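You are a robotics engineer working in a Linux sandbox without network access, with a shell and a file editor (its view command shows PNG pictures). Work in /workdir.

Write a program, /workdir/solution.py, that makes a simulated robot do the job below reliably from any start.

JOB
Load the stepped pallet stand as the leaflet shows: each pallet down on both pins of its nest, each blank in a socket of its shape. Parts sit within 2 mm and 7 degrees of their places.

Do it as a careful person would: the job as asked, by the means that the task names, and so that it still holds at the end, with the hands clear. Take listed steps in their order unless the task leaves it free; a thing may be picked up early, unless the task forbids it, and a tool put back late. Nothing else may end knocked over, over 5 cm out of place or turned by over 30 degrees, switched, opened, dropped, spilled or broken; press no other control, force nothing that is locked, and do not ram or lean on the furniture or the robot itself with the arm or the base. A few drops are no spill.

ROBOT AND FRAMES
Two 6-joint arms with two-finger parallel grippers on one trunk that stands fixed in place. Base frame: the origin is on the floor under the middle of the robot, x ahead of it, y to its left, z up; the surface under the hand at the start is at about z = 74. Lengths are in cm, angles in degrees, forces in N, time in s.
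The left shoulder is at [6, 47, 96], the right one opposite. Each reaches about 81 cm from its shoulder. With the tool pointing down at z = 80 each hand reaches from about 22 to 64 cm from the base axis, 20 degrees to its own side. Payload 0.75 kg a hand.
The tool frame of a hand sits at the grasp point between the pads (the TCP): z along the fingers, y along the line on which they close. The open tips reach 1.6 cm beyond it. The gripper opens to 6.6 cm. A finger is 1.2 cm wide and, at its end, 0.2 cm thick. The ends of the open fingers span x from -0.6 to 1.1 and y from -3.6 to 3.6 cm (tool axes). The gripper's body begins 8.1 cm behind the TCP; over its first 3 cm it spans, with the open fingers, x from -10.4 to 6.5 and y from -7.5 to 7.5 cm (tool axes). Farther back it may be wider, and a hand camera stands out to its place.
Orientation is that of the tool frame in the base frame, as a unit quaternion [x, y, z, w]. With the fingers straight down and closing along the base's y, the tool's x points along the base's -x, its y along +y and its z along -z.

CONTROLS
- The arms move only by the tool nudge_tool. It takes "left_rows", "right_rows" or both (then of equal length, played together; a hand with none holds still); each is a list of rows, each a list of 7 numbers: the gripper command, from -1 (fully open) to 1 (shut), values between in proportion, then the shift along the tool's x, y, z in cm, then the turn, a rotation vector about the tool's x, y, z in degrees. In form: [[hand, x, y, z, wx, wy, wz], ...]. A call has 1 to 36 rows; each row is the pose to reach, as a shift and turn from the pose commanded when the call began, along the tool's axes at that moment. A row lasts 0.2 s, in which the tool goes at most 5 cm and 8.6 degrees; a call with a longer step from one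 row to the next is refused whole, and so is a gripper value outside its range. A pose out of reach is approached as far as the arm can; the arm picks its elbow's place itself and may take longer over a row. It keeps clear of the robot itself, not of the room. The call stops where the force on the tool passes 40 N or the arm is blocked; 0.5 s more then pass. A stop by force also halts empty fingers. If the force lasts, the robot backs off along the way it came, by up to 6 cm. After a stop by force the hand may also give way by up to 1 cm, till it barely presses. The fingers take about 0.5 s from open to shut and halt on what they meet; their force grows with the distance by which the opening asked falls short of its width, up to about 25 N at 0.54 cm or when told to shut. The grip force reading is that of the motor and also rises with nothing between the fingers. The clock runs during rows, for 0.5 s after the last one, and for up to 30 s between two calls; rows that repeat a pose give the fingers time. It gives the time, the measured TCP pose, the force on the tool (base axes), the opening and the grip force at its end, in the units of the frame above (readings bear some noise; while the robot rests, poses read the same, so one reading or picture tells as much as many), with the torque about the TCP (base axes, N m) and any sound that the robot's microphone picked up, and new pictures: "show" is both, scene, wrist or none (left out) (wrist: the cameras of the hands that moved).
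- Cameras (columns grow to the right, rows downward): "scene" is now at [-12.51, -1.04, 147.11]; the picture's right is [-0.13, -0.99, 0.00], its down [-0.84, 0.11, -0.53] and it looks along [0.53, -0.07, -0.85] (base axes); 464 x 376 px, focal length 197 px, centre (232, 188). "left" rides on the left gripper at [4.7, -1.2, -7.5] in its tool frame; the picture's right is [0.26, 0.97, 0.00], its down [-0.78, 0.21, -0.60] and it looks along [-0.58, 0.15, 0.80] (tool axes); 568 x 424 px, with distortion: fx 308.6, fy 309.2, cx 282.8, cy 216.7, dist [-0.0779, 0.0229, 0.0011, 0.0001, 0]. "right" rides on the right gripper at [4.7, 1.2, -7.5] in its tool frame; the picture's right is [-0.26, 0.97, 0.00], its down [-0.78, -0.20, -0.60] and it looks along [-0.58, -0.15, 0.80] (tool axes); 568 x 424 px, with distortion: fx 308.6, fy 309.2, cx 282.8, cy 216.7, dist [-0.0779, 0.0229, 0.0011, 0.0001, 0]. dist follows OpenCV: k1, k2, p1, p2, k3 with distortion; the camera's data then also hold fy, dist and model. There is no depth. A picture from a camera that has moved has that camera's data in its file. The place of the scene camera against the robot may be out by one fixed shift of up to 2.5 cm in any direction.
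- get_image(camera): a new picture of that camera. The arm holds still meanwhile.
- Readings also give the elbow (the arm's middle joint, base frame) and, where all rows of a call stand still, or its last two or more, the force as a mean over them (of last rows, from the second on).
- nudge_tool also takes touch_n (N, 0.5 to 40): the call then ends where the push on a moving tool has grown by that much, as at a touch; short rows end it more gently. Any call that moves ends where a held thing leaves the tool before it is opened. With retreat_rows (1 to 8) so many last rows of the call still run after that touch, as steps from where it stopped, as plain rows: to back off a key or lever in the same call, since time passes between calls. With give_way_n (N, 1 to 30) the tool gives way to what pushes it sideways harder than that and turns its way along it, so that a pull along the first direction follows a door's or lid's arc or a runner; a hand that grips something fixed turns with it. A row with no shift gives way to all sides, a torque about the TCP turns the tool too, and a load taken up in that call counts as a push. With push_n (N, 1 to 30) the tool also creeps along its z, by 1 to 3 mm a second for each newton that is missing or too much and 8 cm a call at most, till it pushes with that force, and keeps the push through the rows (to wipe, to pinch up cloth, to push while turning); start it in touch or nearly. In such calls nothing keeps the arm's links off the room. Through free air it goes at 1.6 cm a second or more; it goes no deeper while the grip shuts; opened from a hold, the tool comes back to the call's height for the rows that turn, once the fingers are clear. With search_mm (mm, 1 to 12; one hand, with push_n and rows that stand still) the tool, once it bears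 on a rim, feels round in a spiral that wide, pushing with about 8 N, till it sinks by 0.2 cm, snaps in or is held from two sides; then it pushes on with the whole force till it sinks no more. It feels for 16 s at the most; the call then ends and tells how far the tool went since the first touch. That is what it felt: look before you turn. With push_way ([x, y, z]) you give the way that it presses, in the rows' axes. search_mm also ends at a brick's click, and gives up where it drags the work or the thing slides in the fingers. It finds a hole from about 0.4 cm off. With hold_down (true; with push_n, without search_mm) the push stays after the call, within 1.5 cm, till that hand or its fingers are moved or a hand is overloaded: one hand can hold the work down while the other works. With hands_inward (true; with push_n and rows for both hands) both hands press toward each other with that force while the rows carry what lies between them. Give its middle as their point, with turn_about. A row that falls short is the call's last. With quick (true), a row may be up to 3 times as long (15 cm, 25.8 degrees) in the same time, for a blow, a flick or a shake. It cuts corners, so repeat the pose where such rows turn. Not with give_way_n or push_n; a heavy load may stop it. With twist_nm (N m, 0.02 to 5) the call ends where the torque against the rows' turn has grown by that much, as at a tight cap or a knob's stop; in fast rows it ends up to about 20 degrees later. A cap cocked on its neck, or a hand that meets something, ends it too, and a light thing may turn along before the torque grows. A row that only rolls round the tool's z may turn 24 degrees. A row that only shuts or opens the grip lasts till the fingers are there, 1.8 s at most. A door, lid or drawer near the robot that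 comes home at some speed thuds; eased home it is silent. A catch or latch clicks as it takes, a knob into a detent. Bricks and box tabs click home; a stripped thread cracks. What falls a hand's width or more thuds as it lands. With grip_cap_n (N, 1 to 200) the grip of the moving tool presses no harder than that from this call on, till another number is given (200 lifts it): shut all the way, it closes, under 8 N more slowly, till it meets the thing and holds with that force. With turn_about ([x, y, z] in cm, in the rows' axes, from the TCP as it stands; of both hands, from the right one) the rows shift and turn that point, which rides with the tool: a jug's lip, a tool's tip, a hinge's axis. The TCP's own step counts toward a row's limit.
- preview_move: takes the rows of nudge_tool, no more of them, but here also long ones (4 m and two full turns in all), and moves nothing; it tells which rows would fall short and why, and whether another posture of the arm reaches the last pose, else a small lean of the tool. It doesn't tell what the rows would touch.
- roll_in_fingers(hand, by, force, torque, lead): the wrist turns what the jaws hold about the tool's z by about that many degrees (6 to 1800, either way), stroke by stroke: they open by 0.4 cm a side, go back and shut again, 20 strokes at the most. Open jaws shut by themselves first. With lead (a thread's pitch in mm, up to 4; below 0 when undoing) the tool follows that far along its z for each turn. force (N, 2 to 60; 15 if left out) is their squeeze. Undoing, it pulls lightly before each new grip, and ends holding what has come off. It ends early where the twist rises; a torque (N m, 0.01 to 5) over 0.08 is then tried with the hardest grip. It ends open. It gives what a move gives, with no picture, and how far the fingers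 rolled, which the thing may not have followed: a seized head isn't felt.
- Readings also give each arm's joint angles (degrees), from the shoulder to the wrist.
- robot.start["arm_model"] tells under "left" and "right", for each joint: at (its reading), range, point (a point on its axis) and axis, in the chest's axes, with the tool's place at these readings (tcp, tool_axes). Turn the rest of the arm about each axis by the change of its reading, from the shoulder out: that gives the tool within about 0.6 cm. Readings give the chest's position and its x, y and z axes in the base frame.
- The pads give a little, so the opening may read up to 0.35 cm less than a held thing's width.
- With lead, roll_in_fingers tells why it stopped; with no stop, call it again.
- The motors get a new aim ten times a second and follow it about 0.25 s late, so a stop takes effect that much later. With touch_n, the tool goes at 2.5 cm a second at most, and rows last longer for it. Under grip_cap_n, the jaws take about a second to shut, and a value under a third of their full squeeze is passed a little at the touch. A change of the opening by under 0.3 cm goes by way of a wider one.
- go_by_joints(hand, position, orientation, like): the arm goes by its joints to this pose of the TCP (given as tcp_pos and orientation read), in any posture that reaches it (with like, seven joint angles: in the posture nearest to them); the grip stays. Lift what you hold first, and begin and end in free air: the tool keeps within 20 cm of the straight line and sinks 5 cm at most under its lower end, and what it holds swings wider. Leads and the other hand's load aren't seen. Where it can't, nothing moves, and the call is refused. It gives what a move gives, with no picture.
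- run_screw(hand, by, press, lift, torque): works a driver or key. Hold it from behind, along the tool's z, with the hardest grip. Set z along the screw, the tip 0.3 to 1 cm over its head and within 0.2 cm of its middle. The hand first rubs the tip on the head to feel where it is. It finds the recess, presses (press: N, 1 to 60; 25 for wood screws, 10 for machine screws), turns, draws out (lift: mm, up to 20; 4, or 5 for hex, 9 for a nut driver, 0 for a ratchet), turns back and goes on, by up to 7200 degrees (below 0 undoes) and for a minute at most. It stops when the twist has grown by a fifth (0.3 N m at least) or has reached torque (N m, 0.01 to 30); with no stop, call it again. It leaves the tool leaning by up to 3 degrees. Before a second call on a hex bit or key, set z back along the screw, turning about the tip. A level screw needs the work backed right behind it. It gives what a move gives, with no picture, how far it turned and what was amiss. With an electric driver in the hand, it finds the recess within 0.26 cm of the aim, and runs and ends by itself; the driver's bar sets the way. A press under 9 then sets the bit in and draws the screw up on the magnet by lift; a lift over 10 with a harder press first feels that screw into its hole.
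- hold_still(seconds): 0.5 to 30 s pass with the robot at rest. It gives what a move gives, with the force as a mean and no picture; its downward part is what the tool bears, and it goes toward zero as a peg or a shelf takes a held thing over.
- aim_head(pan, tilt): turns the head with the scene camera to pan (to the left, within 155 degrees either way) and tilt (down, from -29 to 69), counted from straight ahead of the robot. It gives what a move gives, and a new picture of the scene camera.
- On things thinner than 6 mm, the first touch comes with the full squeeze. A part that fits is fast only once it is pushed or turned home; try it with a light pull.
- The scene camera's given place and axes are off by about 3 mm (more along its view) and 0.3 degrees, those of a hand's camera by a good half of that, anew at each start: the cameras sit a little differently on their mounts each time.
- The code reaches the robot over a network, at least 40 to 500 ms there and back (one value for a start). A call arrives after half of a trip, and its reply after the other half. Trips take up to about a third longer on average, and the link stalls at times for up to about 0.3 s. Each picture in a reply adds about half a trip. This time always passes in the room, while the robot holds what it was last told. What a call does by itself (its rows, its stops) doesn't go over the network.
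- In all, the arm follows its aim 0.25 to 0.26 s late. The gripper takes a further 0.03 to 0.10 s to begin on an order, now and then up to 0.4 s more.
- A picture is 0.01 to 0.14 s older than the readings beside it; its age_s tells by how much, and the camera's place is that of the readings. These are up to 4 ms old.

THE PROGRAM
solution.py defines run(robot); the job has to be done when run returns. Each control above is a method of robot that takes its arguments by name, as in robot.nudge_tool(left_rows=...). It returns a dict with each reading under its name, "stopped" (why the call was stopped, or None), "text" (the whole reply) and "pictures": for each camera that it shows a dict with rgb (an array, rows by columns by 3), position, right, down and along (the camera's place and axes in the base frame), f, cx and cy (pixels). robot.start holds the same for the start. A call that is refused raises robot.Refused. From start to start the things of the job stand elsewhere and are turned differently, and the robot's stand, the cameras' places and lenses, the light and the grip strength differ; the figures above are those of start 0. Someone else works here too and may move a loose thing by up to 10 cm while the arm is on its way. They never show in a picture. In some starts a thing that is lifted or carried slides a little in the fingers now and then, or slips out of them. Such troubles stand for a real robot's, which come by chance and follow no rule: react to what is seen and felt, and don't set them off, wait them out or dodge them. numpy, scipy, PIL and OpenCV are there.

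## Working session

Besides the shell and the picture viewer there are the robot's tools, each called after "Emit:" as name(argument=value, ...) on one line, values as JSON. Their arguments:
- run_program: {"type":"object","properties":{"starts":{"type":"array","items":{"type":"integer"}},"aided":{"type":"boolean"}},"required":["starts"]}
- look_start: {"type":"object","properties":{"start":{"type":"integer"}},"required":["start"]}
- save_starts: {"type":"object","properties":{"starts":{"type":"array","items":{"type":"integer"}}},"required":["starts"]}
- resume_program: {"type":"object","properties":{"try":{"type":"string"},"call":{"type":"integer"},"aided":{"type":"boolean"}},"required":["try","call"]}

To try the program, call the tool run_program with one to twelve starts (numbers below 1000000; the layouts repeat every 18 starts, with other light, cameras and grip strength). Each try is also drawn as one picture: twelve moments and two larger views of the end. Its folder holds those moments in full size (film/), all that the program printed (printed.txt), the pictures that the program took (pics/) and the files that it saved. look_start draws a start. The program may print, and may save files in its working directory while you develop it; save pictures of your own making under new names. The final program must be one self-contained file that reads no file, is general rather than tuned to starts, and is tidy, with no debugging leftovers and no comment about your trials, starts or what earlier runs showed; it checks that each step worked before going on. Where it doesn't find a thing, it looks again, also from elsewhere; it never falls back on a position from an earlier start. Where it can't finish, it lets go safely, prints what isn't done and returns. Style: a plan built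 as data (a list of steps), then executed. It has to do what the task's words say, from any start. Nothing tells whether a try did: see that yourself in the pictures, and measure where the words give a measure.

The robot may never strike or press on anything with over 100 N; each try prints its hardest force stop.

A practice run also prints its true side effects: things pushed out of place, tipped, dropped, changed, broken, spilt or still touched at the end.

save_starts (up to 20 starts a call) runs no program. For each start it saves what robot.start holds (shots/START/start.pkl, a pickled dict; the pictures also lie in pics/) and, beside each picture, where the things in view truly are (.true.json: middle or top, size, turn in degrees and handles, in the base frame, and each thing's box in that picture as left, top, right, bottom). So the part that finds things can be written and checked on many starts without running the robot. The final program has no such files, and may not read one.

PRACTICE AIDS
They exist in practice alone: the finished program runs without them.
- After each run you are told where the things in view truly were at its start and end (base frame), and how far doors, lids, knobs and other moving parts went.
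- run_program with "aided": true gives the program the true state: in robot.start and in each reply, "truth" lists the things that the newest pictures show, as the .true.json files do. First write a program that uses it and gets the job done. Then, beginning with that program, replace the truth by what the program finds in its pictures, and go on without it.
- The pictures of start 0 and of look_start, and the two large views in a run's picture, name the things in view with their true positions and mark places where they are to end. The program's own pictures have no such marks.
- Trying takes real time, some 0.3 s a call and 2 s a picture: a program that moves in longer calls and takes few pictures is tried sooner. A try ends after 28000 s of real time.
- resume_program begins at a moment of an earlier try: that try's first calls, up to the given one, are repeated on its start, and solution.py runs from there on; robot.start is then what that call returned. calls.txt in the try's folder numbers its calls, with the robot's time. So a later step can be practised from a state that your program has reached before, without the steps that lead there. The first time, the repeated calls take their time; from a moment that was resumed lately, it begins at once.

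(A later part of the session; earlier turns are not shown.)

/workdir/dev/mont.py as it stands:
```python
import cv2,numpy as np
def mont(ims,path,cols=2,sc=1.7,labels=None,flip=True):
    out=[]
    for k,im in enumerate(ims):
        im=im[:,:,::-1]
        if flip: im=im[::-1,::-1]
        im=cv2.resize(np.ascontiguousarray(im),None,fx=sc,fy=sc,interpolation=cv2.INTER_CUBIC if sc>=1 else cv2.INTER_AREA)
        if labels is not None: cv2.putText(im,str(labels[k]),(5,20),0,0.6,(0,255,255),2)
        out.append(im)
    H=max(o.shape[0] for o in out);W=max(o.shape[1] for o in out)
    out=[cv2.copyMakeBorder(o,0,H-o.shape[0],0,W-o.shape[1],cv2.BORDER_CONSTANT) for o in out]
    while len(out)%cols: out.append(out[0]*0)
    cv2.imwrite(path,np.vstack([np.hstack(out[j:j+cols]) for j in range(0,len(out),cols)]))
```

View /workdir/pics/a.png

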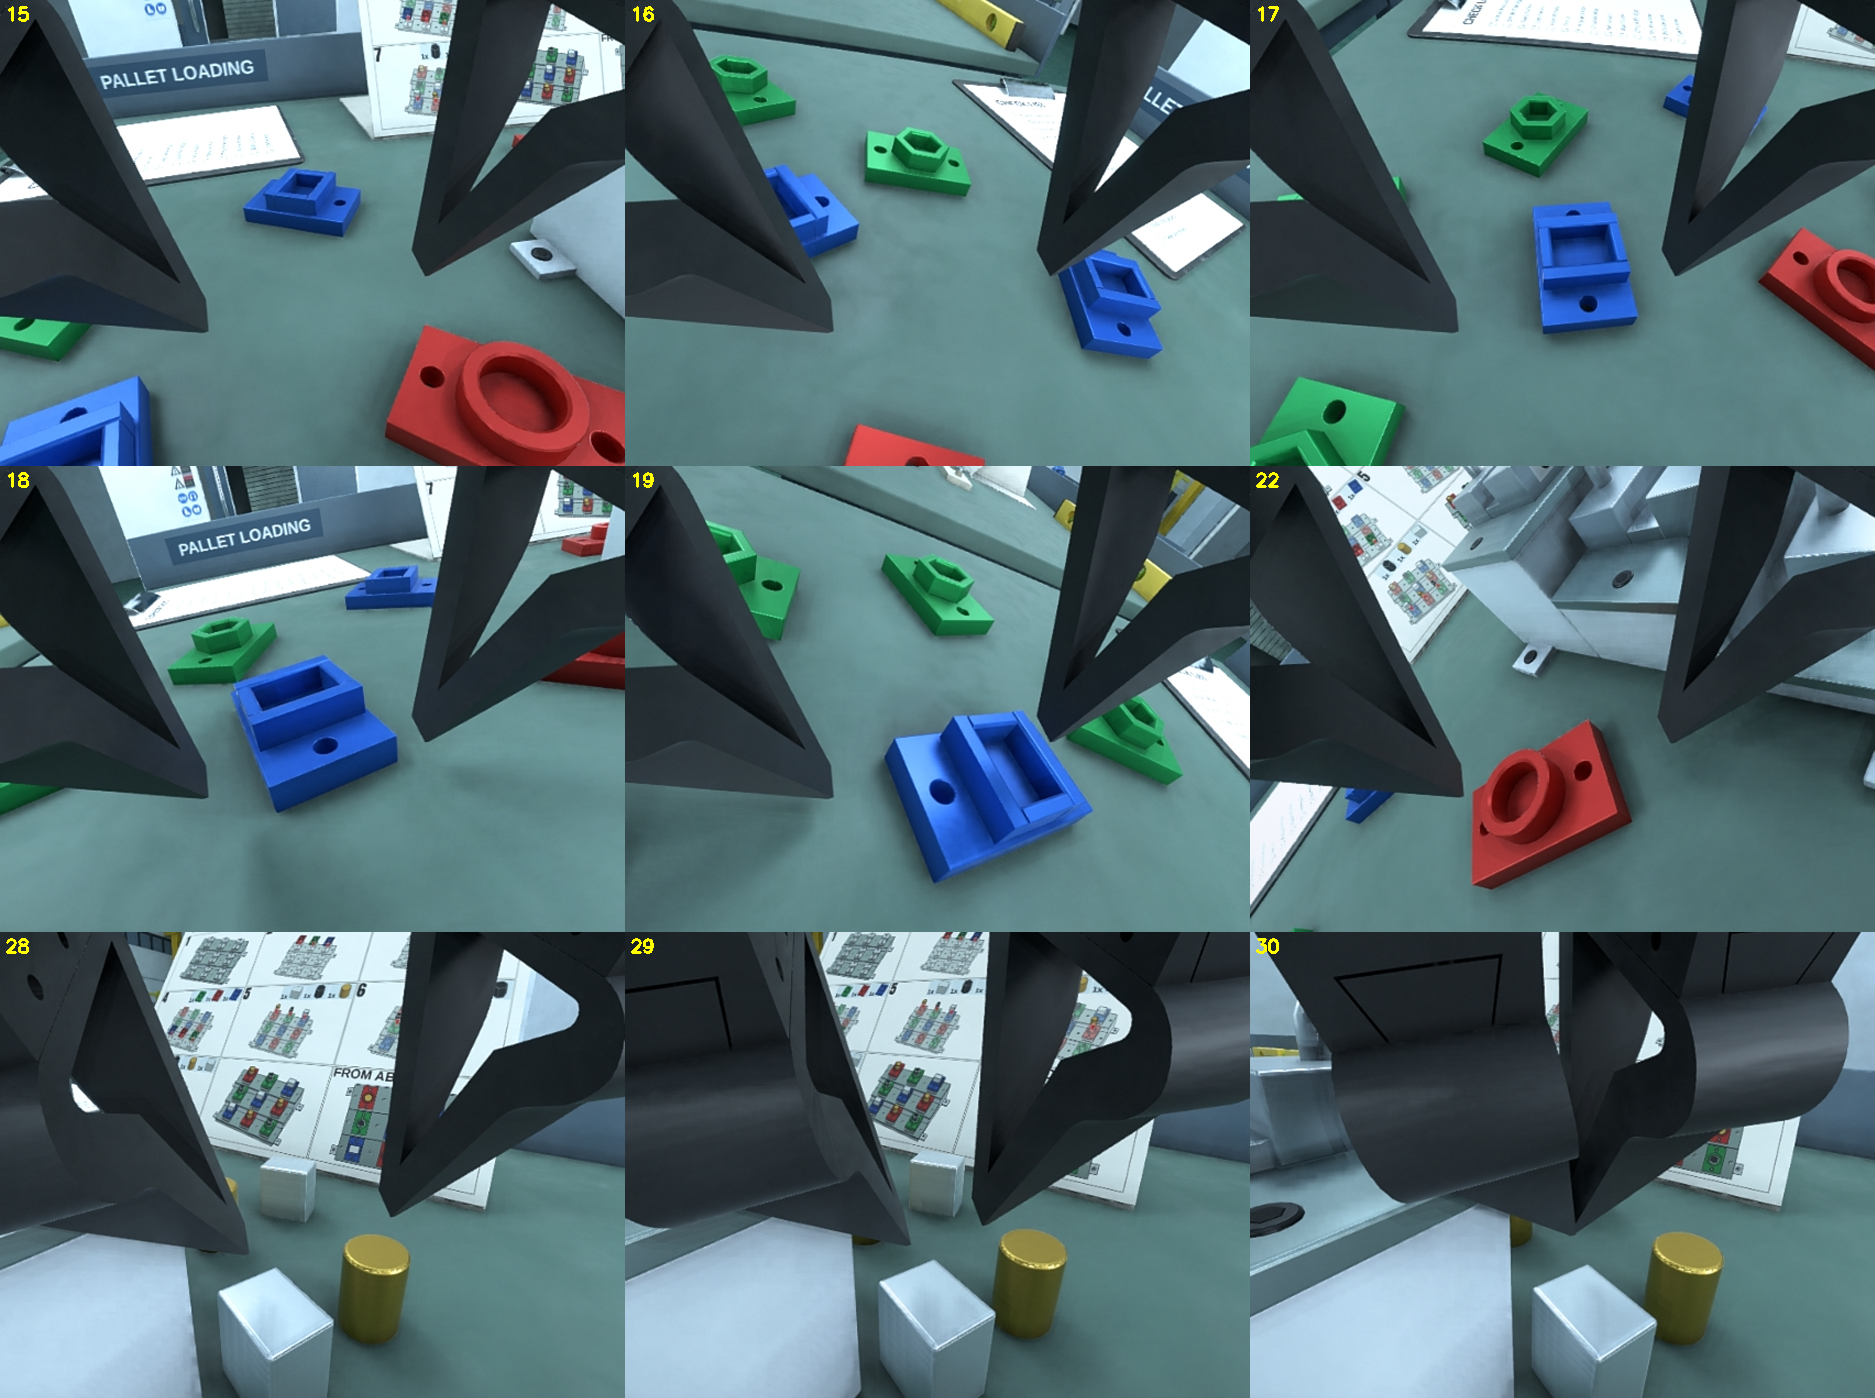

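```bash
cd /workdir; cat > dev/ba0.py <<'E'
import pickle,numpy as np,cv2
from scipy.spatial.transform import Rotation as Rot
from scipy.optimize import least_squares
L=pickle.load(open('runs/003_start0/log.pkl','rb'))
# (row A0..C2, col 0..3 from left) clicks in montage
C={4:((0,678),{(2,1):(289,883),(2,2):(506,845),(1,1):(334,1068),(1,2):(533,1024),(0,1):(374,1223),(0,2):(555,1176),(0,0):(200,1265),(0,3):(703,1135),'tA0':(174,1291)}),
7:((909,678),{(2,0):(1158,940),(2,1):(1316,906),(2,2):(1476,874),(1,1):(1354,1036),(0,1):(1408,1219),(0,2):(1624,1151),(0,0):(1185,1281),'tA0':(1141,1343)}),
8:((0,0),{(2,2):(412,238),(2,1):(343,390),(2,0):(248,604),(1,3):(575,192),(1,2):(555,292),(1,1):(521,455),(0,1):(687,513)}),
10:((909,0),{(2,2):(1450,330),(2,3):(1553,505),(1,0):(1243,210),(1,1):(1254,279),(1,2):(1275,401),(1,3):(1311,603),'tC3':(1550,633)}),
11:((0,678),{(2,0):(93,1220),(2,1):(341,1158),(2,2):(595,1090),(2,3):(791,1034),(1,2):(682,1334)}),
12:((909,678),{(2,3):(1189,794),(2,2):(1197,888),(2,1):(1212,1047),(2,0):(1238,1287),(1,3):(1322,806),(1,2):(1353,892),(1,1):(1403,1034),(1,0):(1473,1231),(0,2):(1479,897),(0,0):(1637,1186),'tA0':(1674,1229)})}
def T(p): 
    M=np.eye(4);M[:3,:3]=Rot.from_matrix(np.array([p['right'],p['down'],p['along']]).T).as_matrix();M[:3,3]=p['position'];return M
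def proj(p,M,X):
    c=(X-M[:3,3])@M[:3,:3]
    K=np.array([[p['f'],0,p['cx']],[0,p['fy'],p['cy']],[0,0,1]])
    return cv2.projectPoints(c.reshape(-1,1,3),np.zeros(3),np.zeros(3),K,p['dist'])[0].reshape(-1,2)
ks=list(C)
def pt(k,g):
    dx,y1,y0,dz,z0,tx,ty,tz=g
    if k=='tA0':return [-tx,ty,tz]
    if k=='tC3':return [tx,-ty,tz]
    return [(k[0]-1)*dx,[y0,y1,-y1,-y0][k[1]],z0+k[0]*dz]
def res(x,pr=False):
    g=list(x[:7])+[0.5];R=Rot.from_euler('z',x[9]).as_matrix();t=np.array([x[7],x[8],74])
    r=[]
    for i,k in enumerate(ks):
        p=L[k]['o']['pictures']['right'];M=T(p);d=x[10+6*i:16+6*i]
        tcp=np.array(L[k]['o']['right_tcp_pos'])
        dR=Rot.from_rotvec(d[3:]).as_matrix()
        M[:3,:3]=dR@M[:3,:3];M[:3,3]=dR@(M[:3,3]-tcp)+tcp+d[:3]
        X=np.array([pt(j,g) for j in C[k][1]])@R.T+t
        uv=np.array([567,423])-((np.array(list(C[k][1].values()))-C[k][0]+.5)/1.6-.5)
        e=(proj(p,M,X)-uv).ravel()
        Rt=Rot.from_quat(L[k]['o']['right_orientation']).as_matrix()
        if pr:print(k,d[:3].round(2),np.degrees(d[3:]).round(2),'tool',np.degrees(Rt.T@d[3:]).round(2),e.std().round(2),L[k]['o']['right_joint angles'])
        r+=[e/0.4,d[:3]/0.7,d[3:]/0.06]
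    return np.concatenate(r)
x0=np.r_[8,5,14,3,2,10,16,42,-33,0,np.zeros(6*len(ks))]
s=least_squares(res,x0);print(s.x[:10].round(3));res(s.x,True)
E
python3 dev/ba0.py
```

```text
[ 8.1960e+00  4.9870e+00  1.4069e+01  2.9920e+00  1.7800e+00  9.5000e+00
  1.6172e+01  4.2789e+01 -3.5291e+01  1.0000e-03]
4 [-0.89 -0.15 -0.98] [2.03 1.1  0.05] tool [-1.78  1.1  -0.99] 0.17 [15.5, 26.3, 0.0, 78.4, 6.9, 101.9, 15.3]
7 [-0.05  0.31  0.07] [ 1.93 -0.31  0.2 ] tool [-1.92 -0.31  0.28] 0.18 [40.9, -4.8, 0.0, 132.2, -14.0, 42.6, 50.4]
8 [0.2  0.18 0.08] [ 2.12 -0.79  0.3 ] tool [-1.76  1.45 -0.12] 0.18 [30.4, 14.1, 0.0, 96.7, -2.6, 65.3, 91.2]
10 [ 0.33 -0.48  0.12] [ 1.04 -1.85 -0.19] tool [ 1.86 -1.03 -0.06] 0.13 [-8.8, 9.0, 0.0, 111.5, 12.9, 57.3, -105.9]
11 [0.22 0.02 0.07] [ 2.09 -1.06  0.16] tool [-2.1  -1.06 -0.01] 0.11 [17.5, 16.3, 0.0, 97.0, -1.2, 62.3, 17.9]
12 [0.19 0.12 0.07] [ 2.13 -0.85  0.33] tool [-0.85  2.14 -0.17] 0.26 [31.9, 21.3, 0.0, 89.5, -2.4, 65.4, 122.7]
```

```bash
cd /workdir; cat >> dev/ba0.py <<'E'
x=s.x;S=np.eye(4);S[:3,:3]=Rot.from_euler('z',x[9]).as_matrix();S[:3,3]=[x[7],x[8],74]
CAM={}
for i,k in enumerate(ks):
    p=L[k]['o']['pictures']['right'];M=T(p);d=x[10+6*i:16+6*i]
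    tcp=np.array(L[k]['o']['right_tcp_pos']);dR=Rot.from_rotvec(d[3:]).as_matrix()
    M[:3,:3]=dR@M[:3,:3];M[:3,3]=dR@(M[:3,3]-tcp)+tcp+d[:3]
    CAM[k]=np.linalg.inv(S)@M
pickle.dump(CAM,open('dev/cam0.pkl','wb'))
def tri(name,obs):
    def f(X):
        return np.concatenate([(proj(L[k]['o']['pictures']['right'],CAM[k],X[None])[0]-(np.array([567,423])-((np.array(uv)-C[k][0]+.5)/1.6-.5))) for k,uv in obs.items()])
    r=least_squares(f,[0,0,5.]);print(name,r.x.round(2),np.abs(r.fun).max().round(1))
tri('C2 back pad back-left',{4:(336,779),11:(396,1040),8:(332,247)} and {4:(336,779),11:(396,1040),8:(292,303)})
tri('C2 back pad back-right',{4:(429,766),11:(497,1016),8:(332,247)})
tri('C2 back pad front-right',{4:(443,820),11:(518,1061),8:(375,250)})
tri('C2 front pad front-left',{4:(366,931),11:(438,1211),8:(433,325)})
tri('C2 front pad front-right',{4:(466,914),11:(566,1175),8:(456,259)})
tri('C2 front pin',{4:(413,893),11:(493,1152),8:(422,271),10:(1369,225),12:(1244,899)})
tri('C2 back pin',{4:(385,767),11:(449,1018),8:(316,256),10:(1472,214)})
tri('C plate front left',{8:(350,671),12:(1376,1294)})
tri('C plate back right',{10:(1661,509),12:(1124,790)})
tri('C plate front right',{10:(1446,573),11:(889,1112)})
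tri('A plate front left',{4:(196,1355),12:(1731,1182)})
E
python3 dev/ba0.py | tail -11
```

```text
C2 back pad back-left [11.53  2.03  9.64] 0.6
C2 back pad back-right [11.49 -2.03  9.51] 2.1
C2 back pad front-right [ 8.95 -2.03  9.71] 2.6
C2 front pad front-left [4.63 2.01 9.77] 1.8
C2 front pad front-right [ 4.64 -2.06  9.69] 0.7
C2 front pin [ 5.51 -0.02 10.71] 1.7
C2 back pin [10.89 -0.02 10.86] 1.1
C plate front left [ 4.15 15.15  6.06] 2.5
C plate back right [ 11.77 -15.23   8.07] 5.4
C plate front right [  3.94 -15.21   7.61] 0.9
A plate front left [-12.54  15.15   1.53] 0.4
```

```bash
cd /workdir; mkdir -p src; cat > src/00_head.py <<'E'
"""Loads the stepped pallet stand as its leaflet shows.

Lengths are in cm; a pose is a 4 x 4 matrix.  The arms' readings only bring a
hand near its work.  The last millimetres are steered by fitting models of the
held part and of its seat to one and the same picture of the hand's camera.
"""
import itertools
from collections import namedtuple

import cv2
import numpy as np
from scipy.optimize import least_squares, linear_sum_assignment
from scipy.spatial import ConvexHull
from scipy.spatial.transform import Rotation
E
cat > src/10_geometry.py <<'E'
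# ------------------------------------------------------------------ geometry

X, Y, Z = np.eye(3)


def norm(v):
    return np.sqrt(np.sum(np.square(v), axis=-1))


def unit(v):
    return v / np.maximum(norm(v), 1e-9)[..., None]


def wrap(angle, period=360.0):
    return (angle + period / 2) % period - period / 2


def pose(at=(0, 0, 0), turn=(0, 0, 0)):
    """A pose from a place and a rotation vector in degrees."""
    frame = np.eye(4)
    frame[:3, :3] = cv2.Rodrigues(np.radians(np.asarray(turn, float)))[0]
    frame[:3, 3] = at
    return frame


def turn_of(frame):
    return Rotation.from_matrix(frame[:3, :3]).as_rotvec(degrees=True)


def inverse(frame):
    back = np.eye(4)
    back[:3, :3] = frame[:3, :3].T
    back[:3, 3] = -frame[:3, 3] @ frame[:3, :3]
    return back


def carry(frame, points):
    return np.asarray(points) @ frame[:3, :3].T + frame[:3, 3]


def moved(frame, shift=(0, 0, 0), turn=(0, 0, 0)):
    """The frame shifted, and turned about its own origin, in the outer axes."""
    out = pose(turn=turn) @ frame
    out[:3, 3] = frame[:3, 3] + shift
    return out


def gap(start, end):
    """The shift and the turn with which moved() takes start to end."""
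    return end[:3, 3] - start[:3, 3], turn_of(end[:3, :3] @ start[:3, :3].T)


def yaw_of(frame):
    return np.degrees(np.arctan2(frame[1, 0], frame[0, 0]))


def tilt_of(frame):
    return np.degrees(np.arccos(np.clip(frame[2, 2], -1, 1)))


def rectangle(x0, x1, y0, y1):
    return np.array([[x0, y0], [x1, y0], [x1, y1], [x0, y1]], float)


def oblong(half_x, half_y):
    return rectangle(-half_x, half_x, -half_y, half_y)


def polygon(radius, corners, first=0.0):
    angles = np.radians(first + np.arange(corners) * 360 / corners)
    return radius * np.c_[np.cos(angles), np.sin(angles)]


def at_height(outline, z):
    return np.c_[outline, np.full(len(outline), float(z))]


class Shape:
    """A rigid thing: convex solids, and points along the edges that a camera sees."""

    def __init__(self, spacing=0.2):
        self.spacing = spacing
        self.points, self.ways = np.zeros((0, 3)), np.zeros((0, 3))
        self.planes, self.firsts, self.corners = np.zeros((0, 4)), [], []
        self.barrels = []

    def solid(self, corners):
        faces = np.unique(ConvexHull(corners).equations.round(6), axis=0)
        self.firsts.append(len(self.planes))
        self.planes = np.vstack([self.planes, faces])
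        self.corners.append(np.asarray(corners, float))
        return self

    def slab(self, outline, low, high):
        return self.solid(np.vstack([at_height(outline, low), at_height(outline, high)]))

    def _edge(self, points, ways):
        self.points = np.vstack([self.points, points])
        self.ways = np.vstack([self.ways, np.broadcast_to(ways, points.shape)])

    def line(self, a, b):
        count = max(1, int(norm(b - a) / self.spacing + 0.3137))
        self._edge(a + np.outer((np.arange(count) + 0.5) / count, b - a), unit(b - a))

    def loop(self, outline, z):
        ring = at_height(outline, z)
        for a, b in zip(ring, np.roll(ring, 1, axis=0)):
            self.line(a, b)

    def uprights(self, outline, low, high):
        for a, b in zip(at_height(outline, low), at_height(outline, high)):
            self.line(a, b)

    def wall(self, outline, low, high):
        self.loop(outline, low)
        self.loop(outline, high)
        self.uprights(outline, low, high)

    def circle(self, centre, radius, count):
        spokes = at_height(polygon(1, count), 0)
        self._edge(np.asarray(centre) + radius * spokes, np.cross(Z, spokes))

    def barrel(self, centre, radius, low, high):
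        """An upright cylinder, whose two outline edges depend on the viewpoint."""
        self.barrels.append((np.asarray(centre, float), radius, low, high))

    def edges(self, eye):
        points, ways = [self.points], [self.ways]
        for centre, radius, low, high in self.barrels:
            to_eye = eye[:2] - centre
            if norm(to_eye) < 1.5 * radius:
                continue
            count = max(3, int((high - low) / self.spacing + 0.3137))
            heights = low + (np.arange(count) + 0.5) / count * (high - low)
            for side in (-1, 1):
                angle = np.arctan2(to_eye[1], to_eye[0]) + side * np.arccos(radius / norm(to_eye))
                foot = np.r_[centre + radius * np.array([np.cos(angle), np.sin(angle)]), 0]
                points.append(foot + np.outer(heights, Z))
                ways.append(np.tile(Z, (count, 1)))
        return np.vstack(points), np.vstack(ways)

    def hides(self, points, eye, grown=-0.02):
        """Which of the points have one of the solids between them and the eye."""
        if not len(points):
            return np.zeros(0, bool)
        planes = self.planes.astype(np.float32)
        here = planes[:, :3] @ points.T.astype(np.float32) + planes[:, 3:] - np.float32(grown)
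        there = (planes[:, :3] @ eye + planes[:, 3] - grown).astype(np.float32)[:, None]
        closing = here - there
        crossing = here / np.where(np.abs(closing) < 1e-6, np.float32(1e-6), closing)
        enter = np.maximum.reduceat(np.where(closing > -1e-6, crossing, 0), self.firsts)
        leave = np.minimum.reduceat(np.where(closing > -1e-6, 1, crossing), self.firsts)
        return (np.maximum(enter, 0) < np.minimum(leave, 1)).any(axis=0)

    def distance(self, points):
        """About how far each point lies outside the solids; below zero inside."""
        heights = self.planes[:, :3] @ points.T + self.planes[:, 3:]
        return np.maximum.reduceat(heights, self.firsts).min(axis=0)
E
cat > src/30_vision.py <<'E'
# ------------------------------------------------------------------ pictures

Fit = namedtuple("Fit", "pose share count spread")


class View:
    """One picture with its lens."""

    def __init__(self, picture):
        self.rgb = np.ascontiguousarray(picture["rgb"], dtype=np.uint8)
        self.size = np.array(self.rgb.shape[1::-1])
        self.focal = np.array([picture["f"], picture.get("fy", picture["f"])])
        self.centre = np.array([picture["cx"], picture["cy"]])
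        self.bend = np.asarray(picture.get("dist", np.zeros(5)), float)
        axes = np.array([picture["right"], picture["down"], picture["along"]]).T
        self.read = pose(picture["position"], turn_of(axes))
        self.free = np.ones(self.rgb.shape[:2], bool)
        tone = cv2.GaussianBlur(16 * np.sqrt(self.rgb.astype(np.float32) + 8), (0, 0), 0.7)
        self.slopes = [cv2.Scharr(tone, -1, *order, scale=1 / 32) for order in ((1, 0), (0, 1))]

    def pixels(self, points):
        """Where points, given in the camera's frame, lie in the picture."""
        flat = np.clip(points[..., :2] / np.maximum(points[..., 2:], 0.05), -3, 3)
        x, y = flat[..., 0], flat[..., 1]
        k1, k2, p1, p2, k3 = self.bend
        r2 = np.minimum(x * x + y * y, 3.0)
        radial = 1 + r2 * (k1 + r2 * (k2 + r2 * k3))
        bent = np.stack([x * radial + 2 * p1 * x * y + p2 * (r2 + 2 * x * x),
                         y * radial + 2 * p2 * x * y + p1 * (r2 + 2 * y * y)], axis=-1)
        return bent * self.focal + self.centre

    def rays(self, pixels):
        pixels = np.asarray(pixels, float).reshape(-1, 2)
        rays = at_height((pixels - self.centre) / self.focal, 1)
        for _ in range(8):
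            rays[:, :2] += (pixels - self.pixels(rays)) / self.focal
        return unit(rays)

    def shows(self, pixels, border=3):
        inside = ((pixels >= border) & (pixels <= self.size - 1 - border)).all(axis=-1)
        spot = np.clip(np.rint(pixels), 0, self.size - 1).astype(int)
        return inside & self.free[spot[..., 1], spot[..., 0]]

    def outline(self, shape, frame, others=()):
        """The visible edge points of a shape, with their pixels and normals."""
        eye = inverse(frame)[:3, 3]
        points, ways = shape.edges(eye)
        seen = carry(frame, points)
        keep = np.flatnonzero((seen[:, 2] > 2) & self.shows(self.pixels(seen)))
        for other, place in others:
            back = inverse(place)
            keep = keep[~other.hides(carry(back, seen[keep]), back[:3, 3], 0.08)]
        keep = keep[~shape.hides(points[keep], eye)]
        pixels = self.pixels(seen[keep])
        along = self.pixels(seen[keep] + 0.01 * ways[keep] @ frame[:3, :3].T) - pixels
        long_enough = norm(along) * seen[keep, 2] > 0.002 * self.focal[0]
        normals = unit(along)[:, ::-1] * [-1, 1]
        self.kept = keep[long_enough]  # DEV
        return points[keep][long_enough], pixels[long_enough], normals[long_enough]

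    def contrast(self, pixels, normals):
        """The strength of the picture's edges across the normals, and along them."""
        grid = pixels.astype(np.float32)
        right, down = (cv2.remap(slope, grid, None, cv2.INTER_CUBIC) for slope in self.slopes)
        nx, ny = normals[..., :1], normals[..., 1:]
        return norm(right * nx + down * ny), norm(right * ny - down * nx)

    def crossings(self, pixels, normals, reach):
        """Offsets and weights of the clearest edges met along each normal."""
        steps = np.arange(-reach - 1, reach + 1.1, 0.5 if reach < 5 else 1.0)
        probes = pixels[:, None] + steps[None, :, None] * normals[:, None]
        across, along = self.contrast(probes, normals[:, None].astype(np.float32))
        before, here, after = across[:, :-2], across[:, 1:-1], across[:, 2:]
        peak = (here > before) & (here >= after) & (here > 2 * along[:, 1:-1])
        peak &= self.shows(probes[:, 1:-1], 1)
        weight = np.where(peak & (here > 1.2), here ** 2 / (here ** 2 + 3.5 ** 2), 0)
        fine = 0.5 * (after - before) / np.maximum(2 * here - before - after, 1e-6)
        offset = steps[1:-1] + np.clip(fine, -1, 1) * (steps[1] - steps[0])
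        best = np.argsort(-weight, axis=1)[:, :5]
        return np.take_along_axis(offset, best, 1), np.take_along_axis(weight, best, 1)

    def fit(self, shape, guess, slack, reaches=(8, 4, 2), others=(), anchor=None):
        """Moves a shape from a guessed pose in the camera's frame onto the picture's edges.

        slack says how far it may stray from anchor, along and about its own axes.
        """
        frame, anchor = guess, guess if anchor is None else anchor
        stiffness = np.diag(1 / np.square(np.asarray(slack, float)))
        for reach in reaches:
            points, pixels, normals = self.outline(shape, frame, others)
            if len(points) < 12:
                return Fit(guess, 0.0, 0, np.linalg.inv(stiffness))
            offsets, weights = self.crossings(pixels, normals, reach)
            motions = np.concatenate([np.broadcast_to(np.eye(3), (len(points), 3, 3)),
                                      np.radians(np.cross(np.eye(3), points[:, None]))], axis=1)
            nudged = self.pixels(carry(frame, points[:, None] + 1e-3 * motions))
            slope = 1e3 * np.einsum("nkc,nc->nk", nudged - pixels[:, None], normals)
            for blur in reach * np.array([0.6, 0.6, 0.45, 0.45, 0.3, 0.3]):
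                went = np.sum((self.pixels(carry(frame, points)) - pixels) * normals, axis=1)
                misses = offsets - went[:, None]
                belief = weights * np.exp(-0.5 * (misses / blur) ** 2)
                belief *= weights / (belief.sum(axis=1, keepdims=True) + 0.15)
                trust = 1 / (3 * blur ** 2)
                knowledge = trust * slope.T @ (slope * belief.sum(axis=1)[:, None]) + stiffness
                home = inverse(frame) @ anchor
                pull = trust * slope.T @ (belief * misses).sum(axis=1)
                step = np.linalg.solve(knowledge, pull + stiffness @ np.r_[home[:3, 3], turn_of(home)])
                frame = frame @ pose(step[:3], step[3:])
        found = (weights * np.exp(-0.5 * (misses / 0.9) ** 2)).max(axis=1)
        return Fit(frame, found.mean(), len(found), np.linalg.inv(knowledge))
E
cat > dev/lib.py <<'E'
import glob,pickle,sys,os,json
sys.path.insert(0,'/workdir/dev')
from mont import mont
for _f in sorted(glob.glob('/workdir/src/*.py')):
    exec(compile(open(_f).read(),_f,'exec'))
np.set_printoptions(precision=2,suppress=True,linewidth=170)
def overlay(view,items,sc=3,box=None):
    im=cv2.resize(view.rgb,None,fx=sc,fy=sc,interpolation=cv2.INTER_CUBIC)
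    for k,(shape,fr) in enumerate(items):
        _,px,n=view.outline(shape,fr,[o for j,o in enumerate(items) if j!=k])
        for p in px: cv2.circle(im,tuple(np.rint(((p+.5)*sc-.5)*16).astype(int)),14,[(255,255,0),(255,0,255),(0,255,255)][k%3],-1,cv2.LINE_AA,4)
    if box is not None:
        x0,y0,x1,y1=[max(0,int(v*sc)) for v in box];im=im[y0:y1,x0:x1]
    return im
def parfit(build,par,obs,iters=4,fixed=()):
    """obs: list of [view,frame]"""
    names=[k for k in par if k not in fixed]
    for it in range(iters):
        sh=build(**par);pert=[build(**{**par,k:par[k]+1e-4}) for k in names]
        n=len(names);H=np.zeros((n+6*len(obs),)*2);b=np.zeros(len(H))
        for i,o in enumerate(obs):
            v=o[0];f=v.fit(sh,o[1],[2]*3+[10]*3,(4,2) if it==0 else (2,));o[1]=fr=f.pose
            P,px,nr=v.outline(sh,fr);keep=v.kept;off,w=v.crossings(px,nr,3);eye=inverse(fr)[:3,3]
            bl=1.5 if it<iters-3 else 0.7
            be=w*np.exp(-.5*(off/bl)**2);be*=w/(be.sum(1,keepdims=True)+.15)
            J=np.zeros((len(P),len(H)))
            for j,s in enumerate(pert):
                Q=s.edges(eye)[0]
                if len(Q)==len(sh.edges(eye)[0]): J[:,j]=((v.pixels(carry(fr,Q[keep]))-px)*nr).sum(1)*1e4
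            for j in range(6):
                d=np.eye(6)[j]*1e-4;J[:,n+6*i+j]=((v.pixels(carry(fr@pose(d[:3],d[3:]),P))-px)*nr).sum(1)*1e4
            H+=J.T@(J*be.sum(1)[:,None]);b+=J.T@(be*off).sum(1)
        H+=np.eye(len(H))*np.r_[np.full(n,30),np.full(len(H)-n,.01)]
        x=np.linalg.solve(H,b)
        for j,k in enumerate(names): par[k]=float(par[k]+x[j])
        for i,o in enumerate(obs): o[1]=o[1]@pose(x[n+6*i:n+6*i+3],x[n+6*i+3:n+6*i+6])
    sd=np.sqrt(np.diag(np.linalg.inv(H)))*.5
    print(' '.join('%s=%.3f(%.3f)'%(k,par[k],sd[j]) for j,k in enumerate(names)))
    return par
E
cat > dev/fit_stand.py <<'E'
from lib import *
L=pickle.load(open('runs/003_start0/log.pkl','rb'));CAM=pickle.load(open('dev/cam0.pkl','rb'))
def build(dx,dz,z0,y1,y0,sr,sz,py,px0,px1,pt,ny,nw,n0,n1,nh,gh,pin,pr,ph,tr,th):
    s=Shape(0.3)
    for r in range(3):
        x=(r-1)*dx;z=z0+r*dz
        o=rectangle(x-px0,x+px1,-py,py);s.slab(o,z-pt,z);s.loop(o,z);s.loop(o,z-pt)
        s.slab(rectangle(x-px0+.2,x+px1-.2,-py+.2,py-.2),0,z-pt)
        for y in (y0,y1,-y1,-y0): s.circle((x,y,z+sz),sr,16)
        for y in (ny,0,-ny):
            s.slab(oblong(n1,nw)+(x,y),z,z+gh);s.loop(oblong(n1,nw)+(x,y),z);s.uprights(oblong(n1,nw)+(x,y),z,z+nh)
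            s.loop(oblong(n0,nw)+(x,y),z+gh);s.uprights(oblong(n0,nw)+(x,y),z+gh,z+nh)
            for e in (-1,1):
                o=rectangle(e*n0,e*n1,-nw,nw)+(x,y);s.slab(o,z,z+nh);s.loop(o,z+nh)
                c=np.array([x+e*pin,y]);s.slab(polygon(pr,6)+c,z+nh,z+nh+ph);s.barrel(c,pr,z+nh,z+nh+ph);s.circle((*c,z+nh),pr,12);s.circle((*c,z+nh+th),tr,8)
    return s
par=dict(dx=8.2,dz=3,z0=1.75,y1=5,y0=14.1,sr=.42,sz=.03,py=15.2,px0=4.2,px1=4.2,pt=.3,ny=10,nw=2.03,n0=.8,n1=3.5,nh=1.9,gh=.7,pin=2.7,pr=.4,ph=.8,tr=.22,th=1.15)
obs=[]
for k,M in CAM.items():
    v=View(L[k]['o']['pictures']['right'])
    obs.append([v,inverse(M)])
dark=np.max([L[k]['o']['pictures']['right']['rgb'].max(2) for k in range(1,14)],0)<95
dark=cv2.dilate(cv2.morphologyEx(dark.astype(np.uint8),cv2.MORPH_CLOSE,np.ones((9,9))),np.ones((7,7)))
for o in obs:o[0].free=dark==0
par=parfit(build,par,obs,9,fixed=('ny','z0','ph'))
s=build(**par)
print([round(o[0].fit(s,o[1],[2]*3+[10]*3,(2,)).share,2) for o in obs])
mont([overlay(obs[3][0],[(s,obs[3][1])])],'pics/a.png',sc=1,cols=1)
E
time python3 dev/fit_stand.py
```

```text
dx=8.210(0.002) dz=2.965(0.003) y1=5.001(0.003) y0=14.097(0.004) sr=0.434(0.002) sz=0.034(0.004) py=15.195(0.002) px0=4.280(0.001) px1=3.745(0.002) pt=0.002(0.003) nw=2.086(0.001) n0=0.816(0.001) n1=3.470(0.001) nh=1.782(0.002) gh=0.545(0.004) pin=2.697(0.002) pr=0.387(0.001) tr=0.229(0.002) th=1.409(0.004)
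[np.float64(0.77), np.float64(0.8), np.float64(0.8), np.float64(0.7), np.float64(0.82), np.float64(0.78)]
real	0m10.337s
user	0m16.380s
sys	0m0.568s
```

View /workdir/pics/a.png

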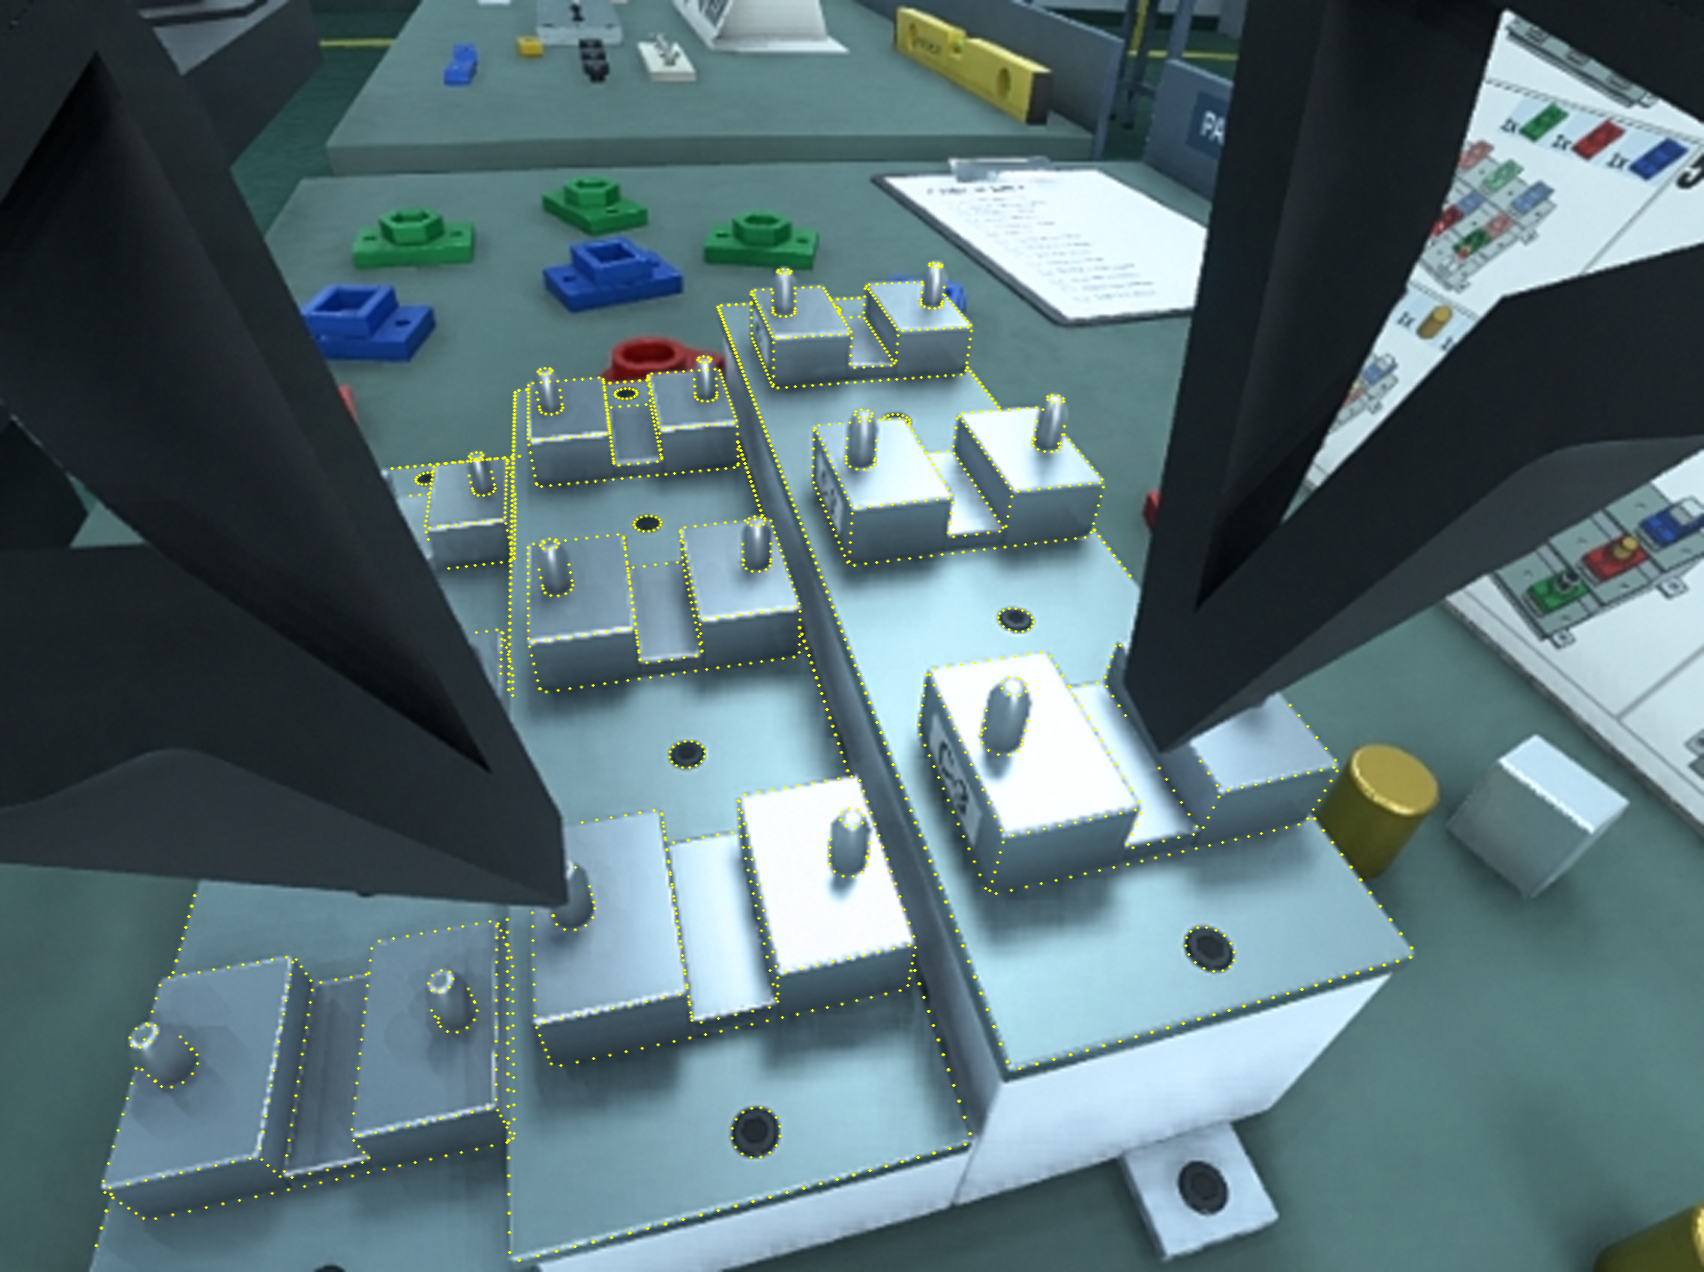

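```bash
cd /workdir; cat > dev/fit_pal.py <<'E'
from lib import *
L=pickle.load(open('runs/003_start0/log.pkl','rb'))
dark=np.max([L[k]['o']['pictures']['right']['rgb'].max(2) for k in range(1,14)],0)<95
dark=cv2.dilate(cv2.morphologyEx(dark.astype(np.uint8),cv2.MORPH_CLOSE,np.ones((9,9))),np.ones((7,7)))
def mk(kind):
  def build(hx,hy,t,H,pin,hr,ro,ri,ro2,ri2,fl):
    s=Shape(0.15);s.slab(oblong(hx,hy),0,min(t,fl));s.wall(oblong(hx,hy),0,t)
    for e in(-1,1):s.circle((e*pin,0,t),hr,20)
    if kind=='red':o,i=polygon(ro,16),polygon(ri*1.02,16)
    elif kind=='green':o,i=polygon(ro,6,HEX),polygon(ri,6,HEX)
    else:o,i=oblong(ro,ro2),oblong(ri,ri2)
    for k in range(len(o)):s.slab(np.array([o[k-1],o[k],i[k],i[k-1]]),t-.1,H)
    if kind=='red':
        for r,z in((ro,t),(ro,H),(ri,H),(ri,fl)):s.circle((0,0,z),r,60)
        s.barrel((0,0),ro,t,H)
    else:s.wall(o,t,H);s.wall(i,fl,H)
    return s
  return build
HEX=0
th={(t['name'],tuple(t['centre'])):t for l in L[:23] for t in l['o']['truth']}
ims=[]
for kind,ex in (('red',dict(ro=1.85,ri=1.35,ro2=0,ri2=0)),('green',dict(ro=1.95,ri=1.38,ro2=0,ri2=0)),('blue',dict(ro=1.7,ri=1.2,ro2=2.1,ri2=1.6))):
    par=dict(hx=3.6,hy=2.3,t=1.2,H=2.4,pin=2.7,hr=.46,fl=1.2,**ex);b=mk(kind);s=b(**par);obs=[]
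    for k in range(11,24):
        v=View(L[k]['o']['pictures']['right']);v.free=dark==0
        for (n,c),t in th.items():
            if n!=kind+' pallet':continue
            fr=inverse(v.read)@pose((c[0],c[1],74),(0,0,t['yaw']+90))
            if norm(fr[:3,3])>27 or not v.shows(v.pixels(fr[:3,3])):continue
            fs=[v.fit(s,pose(turn=(a,bb,0))@fr,[1.5]*3+[4]*3,(10,6,3,2)) for a in(-3,0,3) for bb in (-3,0,3)]
            f=max(fs,key=lambda f:f.share*f.count)
            print(kind,k,round(f.share,2),f.count,norm(f.pose[:3,3]).round(1))
            if f.share>.45 and f.count>250:obs.append([v,f.pose])
    par=parfit(b,par,obs,8,fixed=('hx',));s=b(**par)
    obs.sort(key=lambda o:norm(o[1][:3,3]))
    for v,fr in obs[:2]:
        c=v.pixels(carry(fr,[0,0,1]));r=int(1450/fr[2,3]);ims.append(cv2.resize(overlay(v,[(s,fr)],4,(*(c-r),*(c+r))),(600,600)))
mont(ims,'pics/a.png',sc=1,cols=3)
E
time python3 dev/fit_pal.py
```

```text
red 13 0.74 391 22.1
red 14 0.78 486 22.4
red 15 0.71 313 15.2
red 17 0.78 314 24.3
red 18 0.39 121 22.1
red 20 0.8 453 18.3
red 21 0.79 407 16.0
red 22 0.78 458 16.1
hy=2.288(0.002) t=1.148(0.004) H=2.305(0.005) pin=2.706(0.003) hr=0.426(0.002) fl=1.268(0.006) ro=1.828(0.002) ri=1.273(0.002) ro2=0.000(0.091) ri2=0.000(0.091)
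green 16 0.79 501 25.3
green 17 0.79 500 26.5
green 18 0.76 449 24.6
green 19 0.77 463 24.0
green 19 0.78 269 23.4
hy=2.303(0.005) t=1.130(0.004) H=2.340(0.006) pin=2.703(0.008) hr=0.402(0.005) fl=1.118(0.016) ro=1.945(0.003) ri=1.323(0.005) ro2=0.000(0.091) ri2=0.000(0.091)
blue 14 0.32 457 21.4
blue 15 0.65 533 24.9
blue 16 0.67 435 23.7
blue 17 0.72 560 19.3
blue 18 0.68 498 14.7
blue 19 0.67 528 14.0
hy=2.289(0.003) t=1.140(0.005) H=2.339(0.006) pin=2.716(0.005) hr=0.423(0.003) fl=1.142(0.007) ro=1.798(0.002) ri=1.171(0.003) ro2=2.073(0.003) ri2=1.545(0.003)
real	0m5.779s
user	0m6.487s
sys	0m0.131s
```

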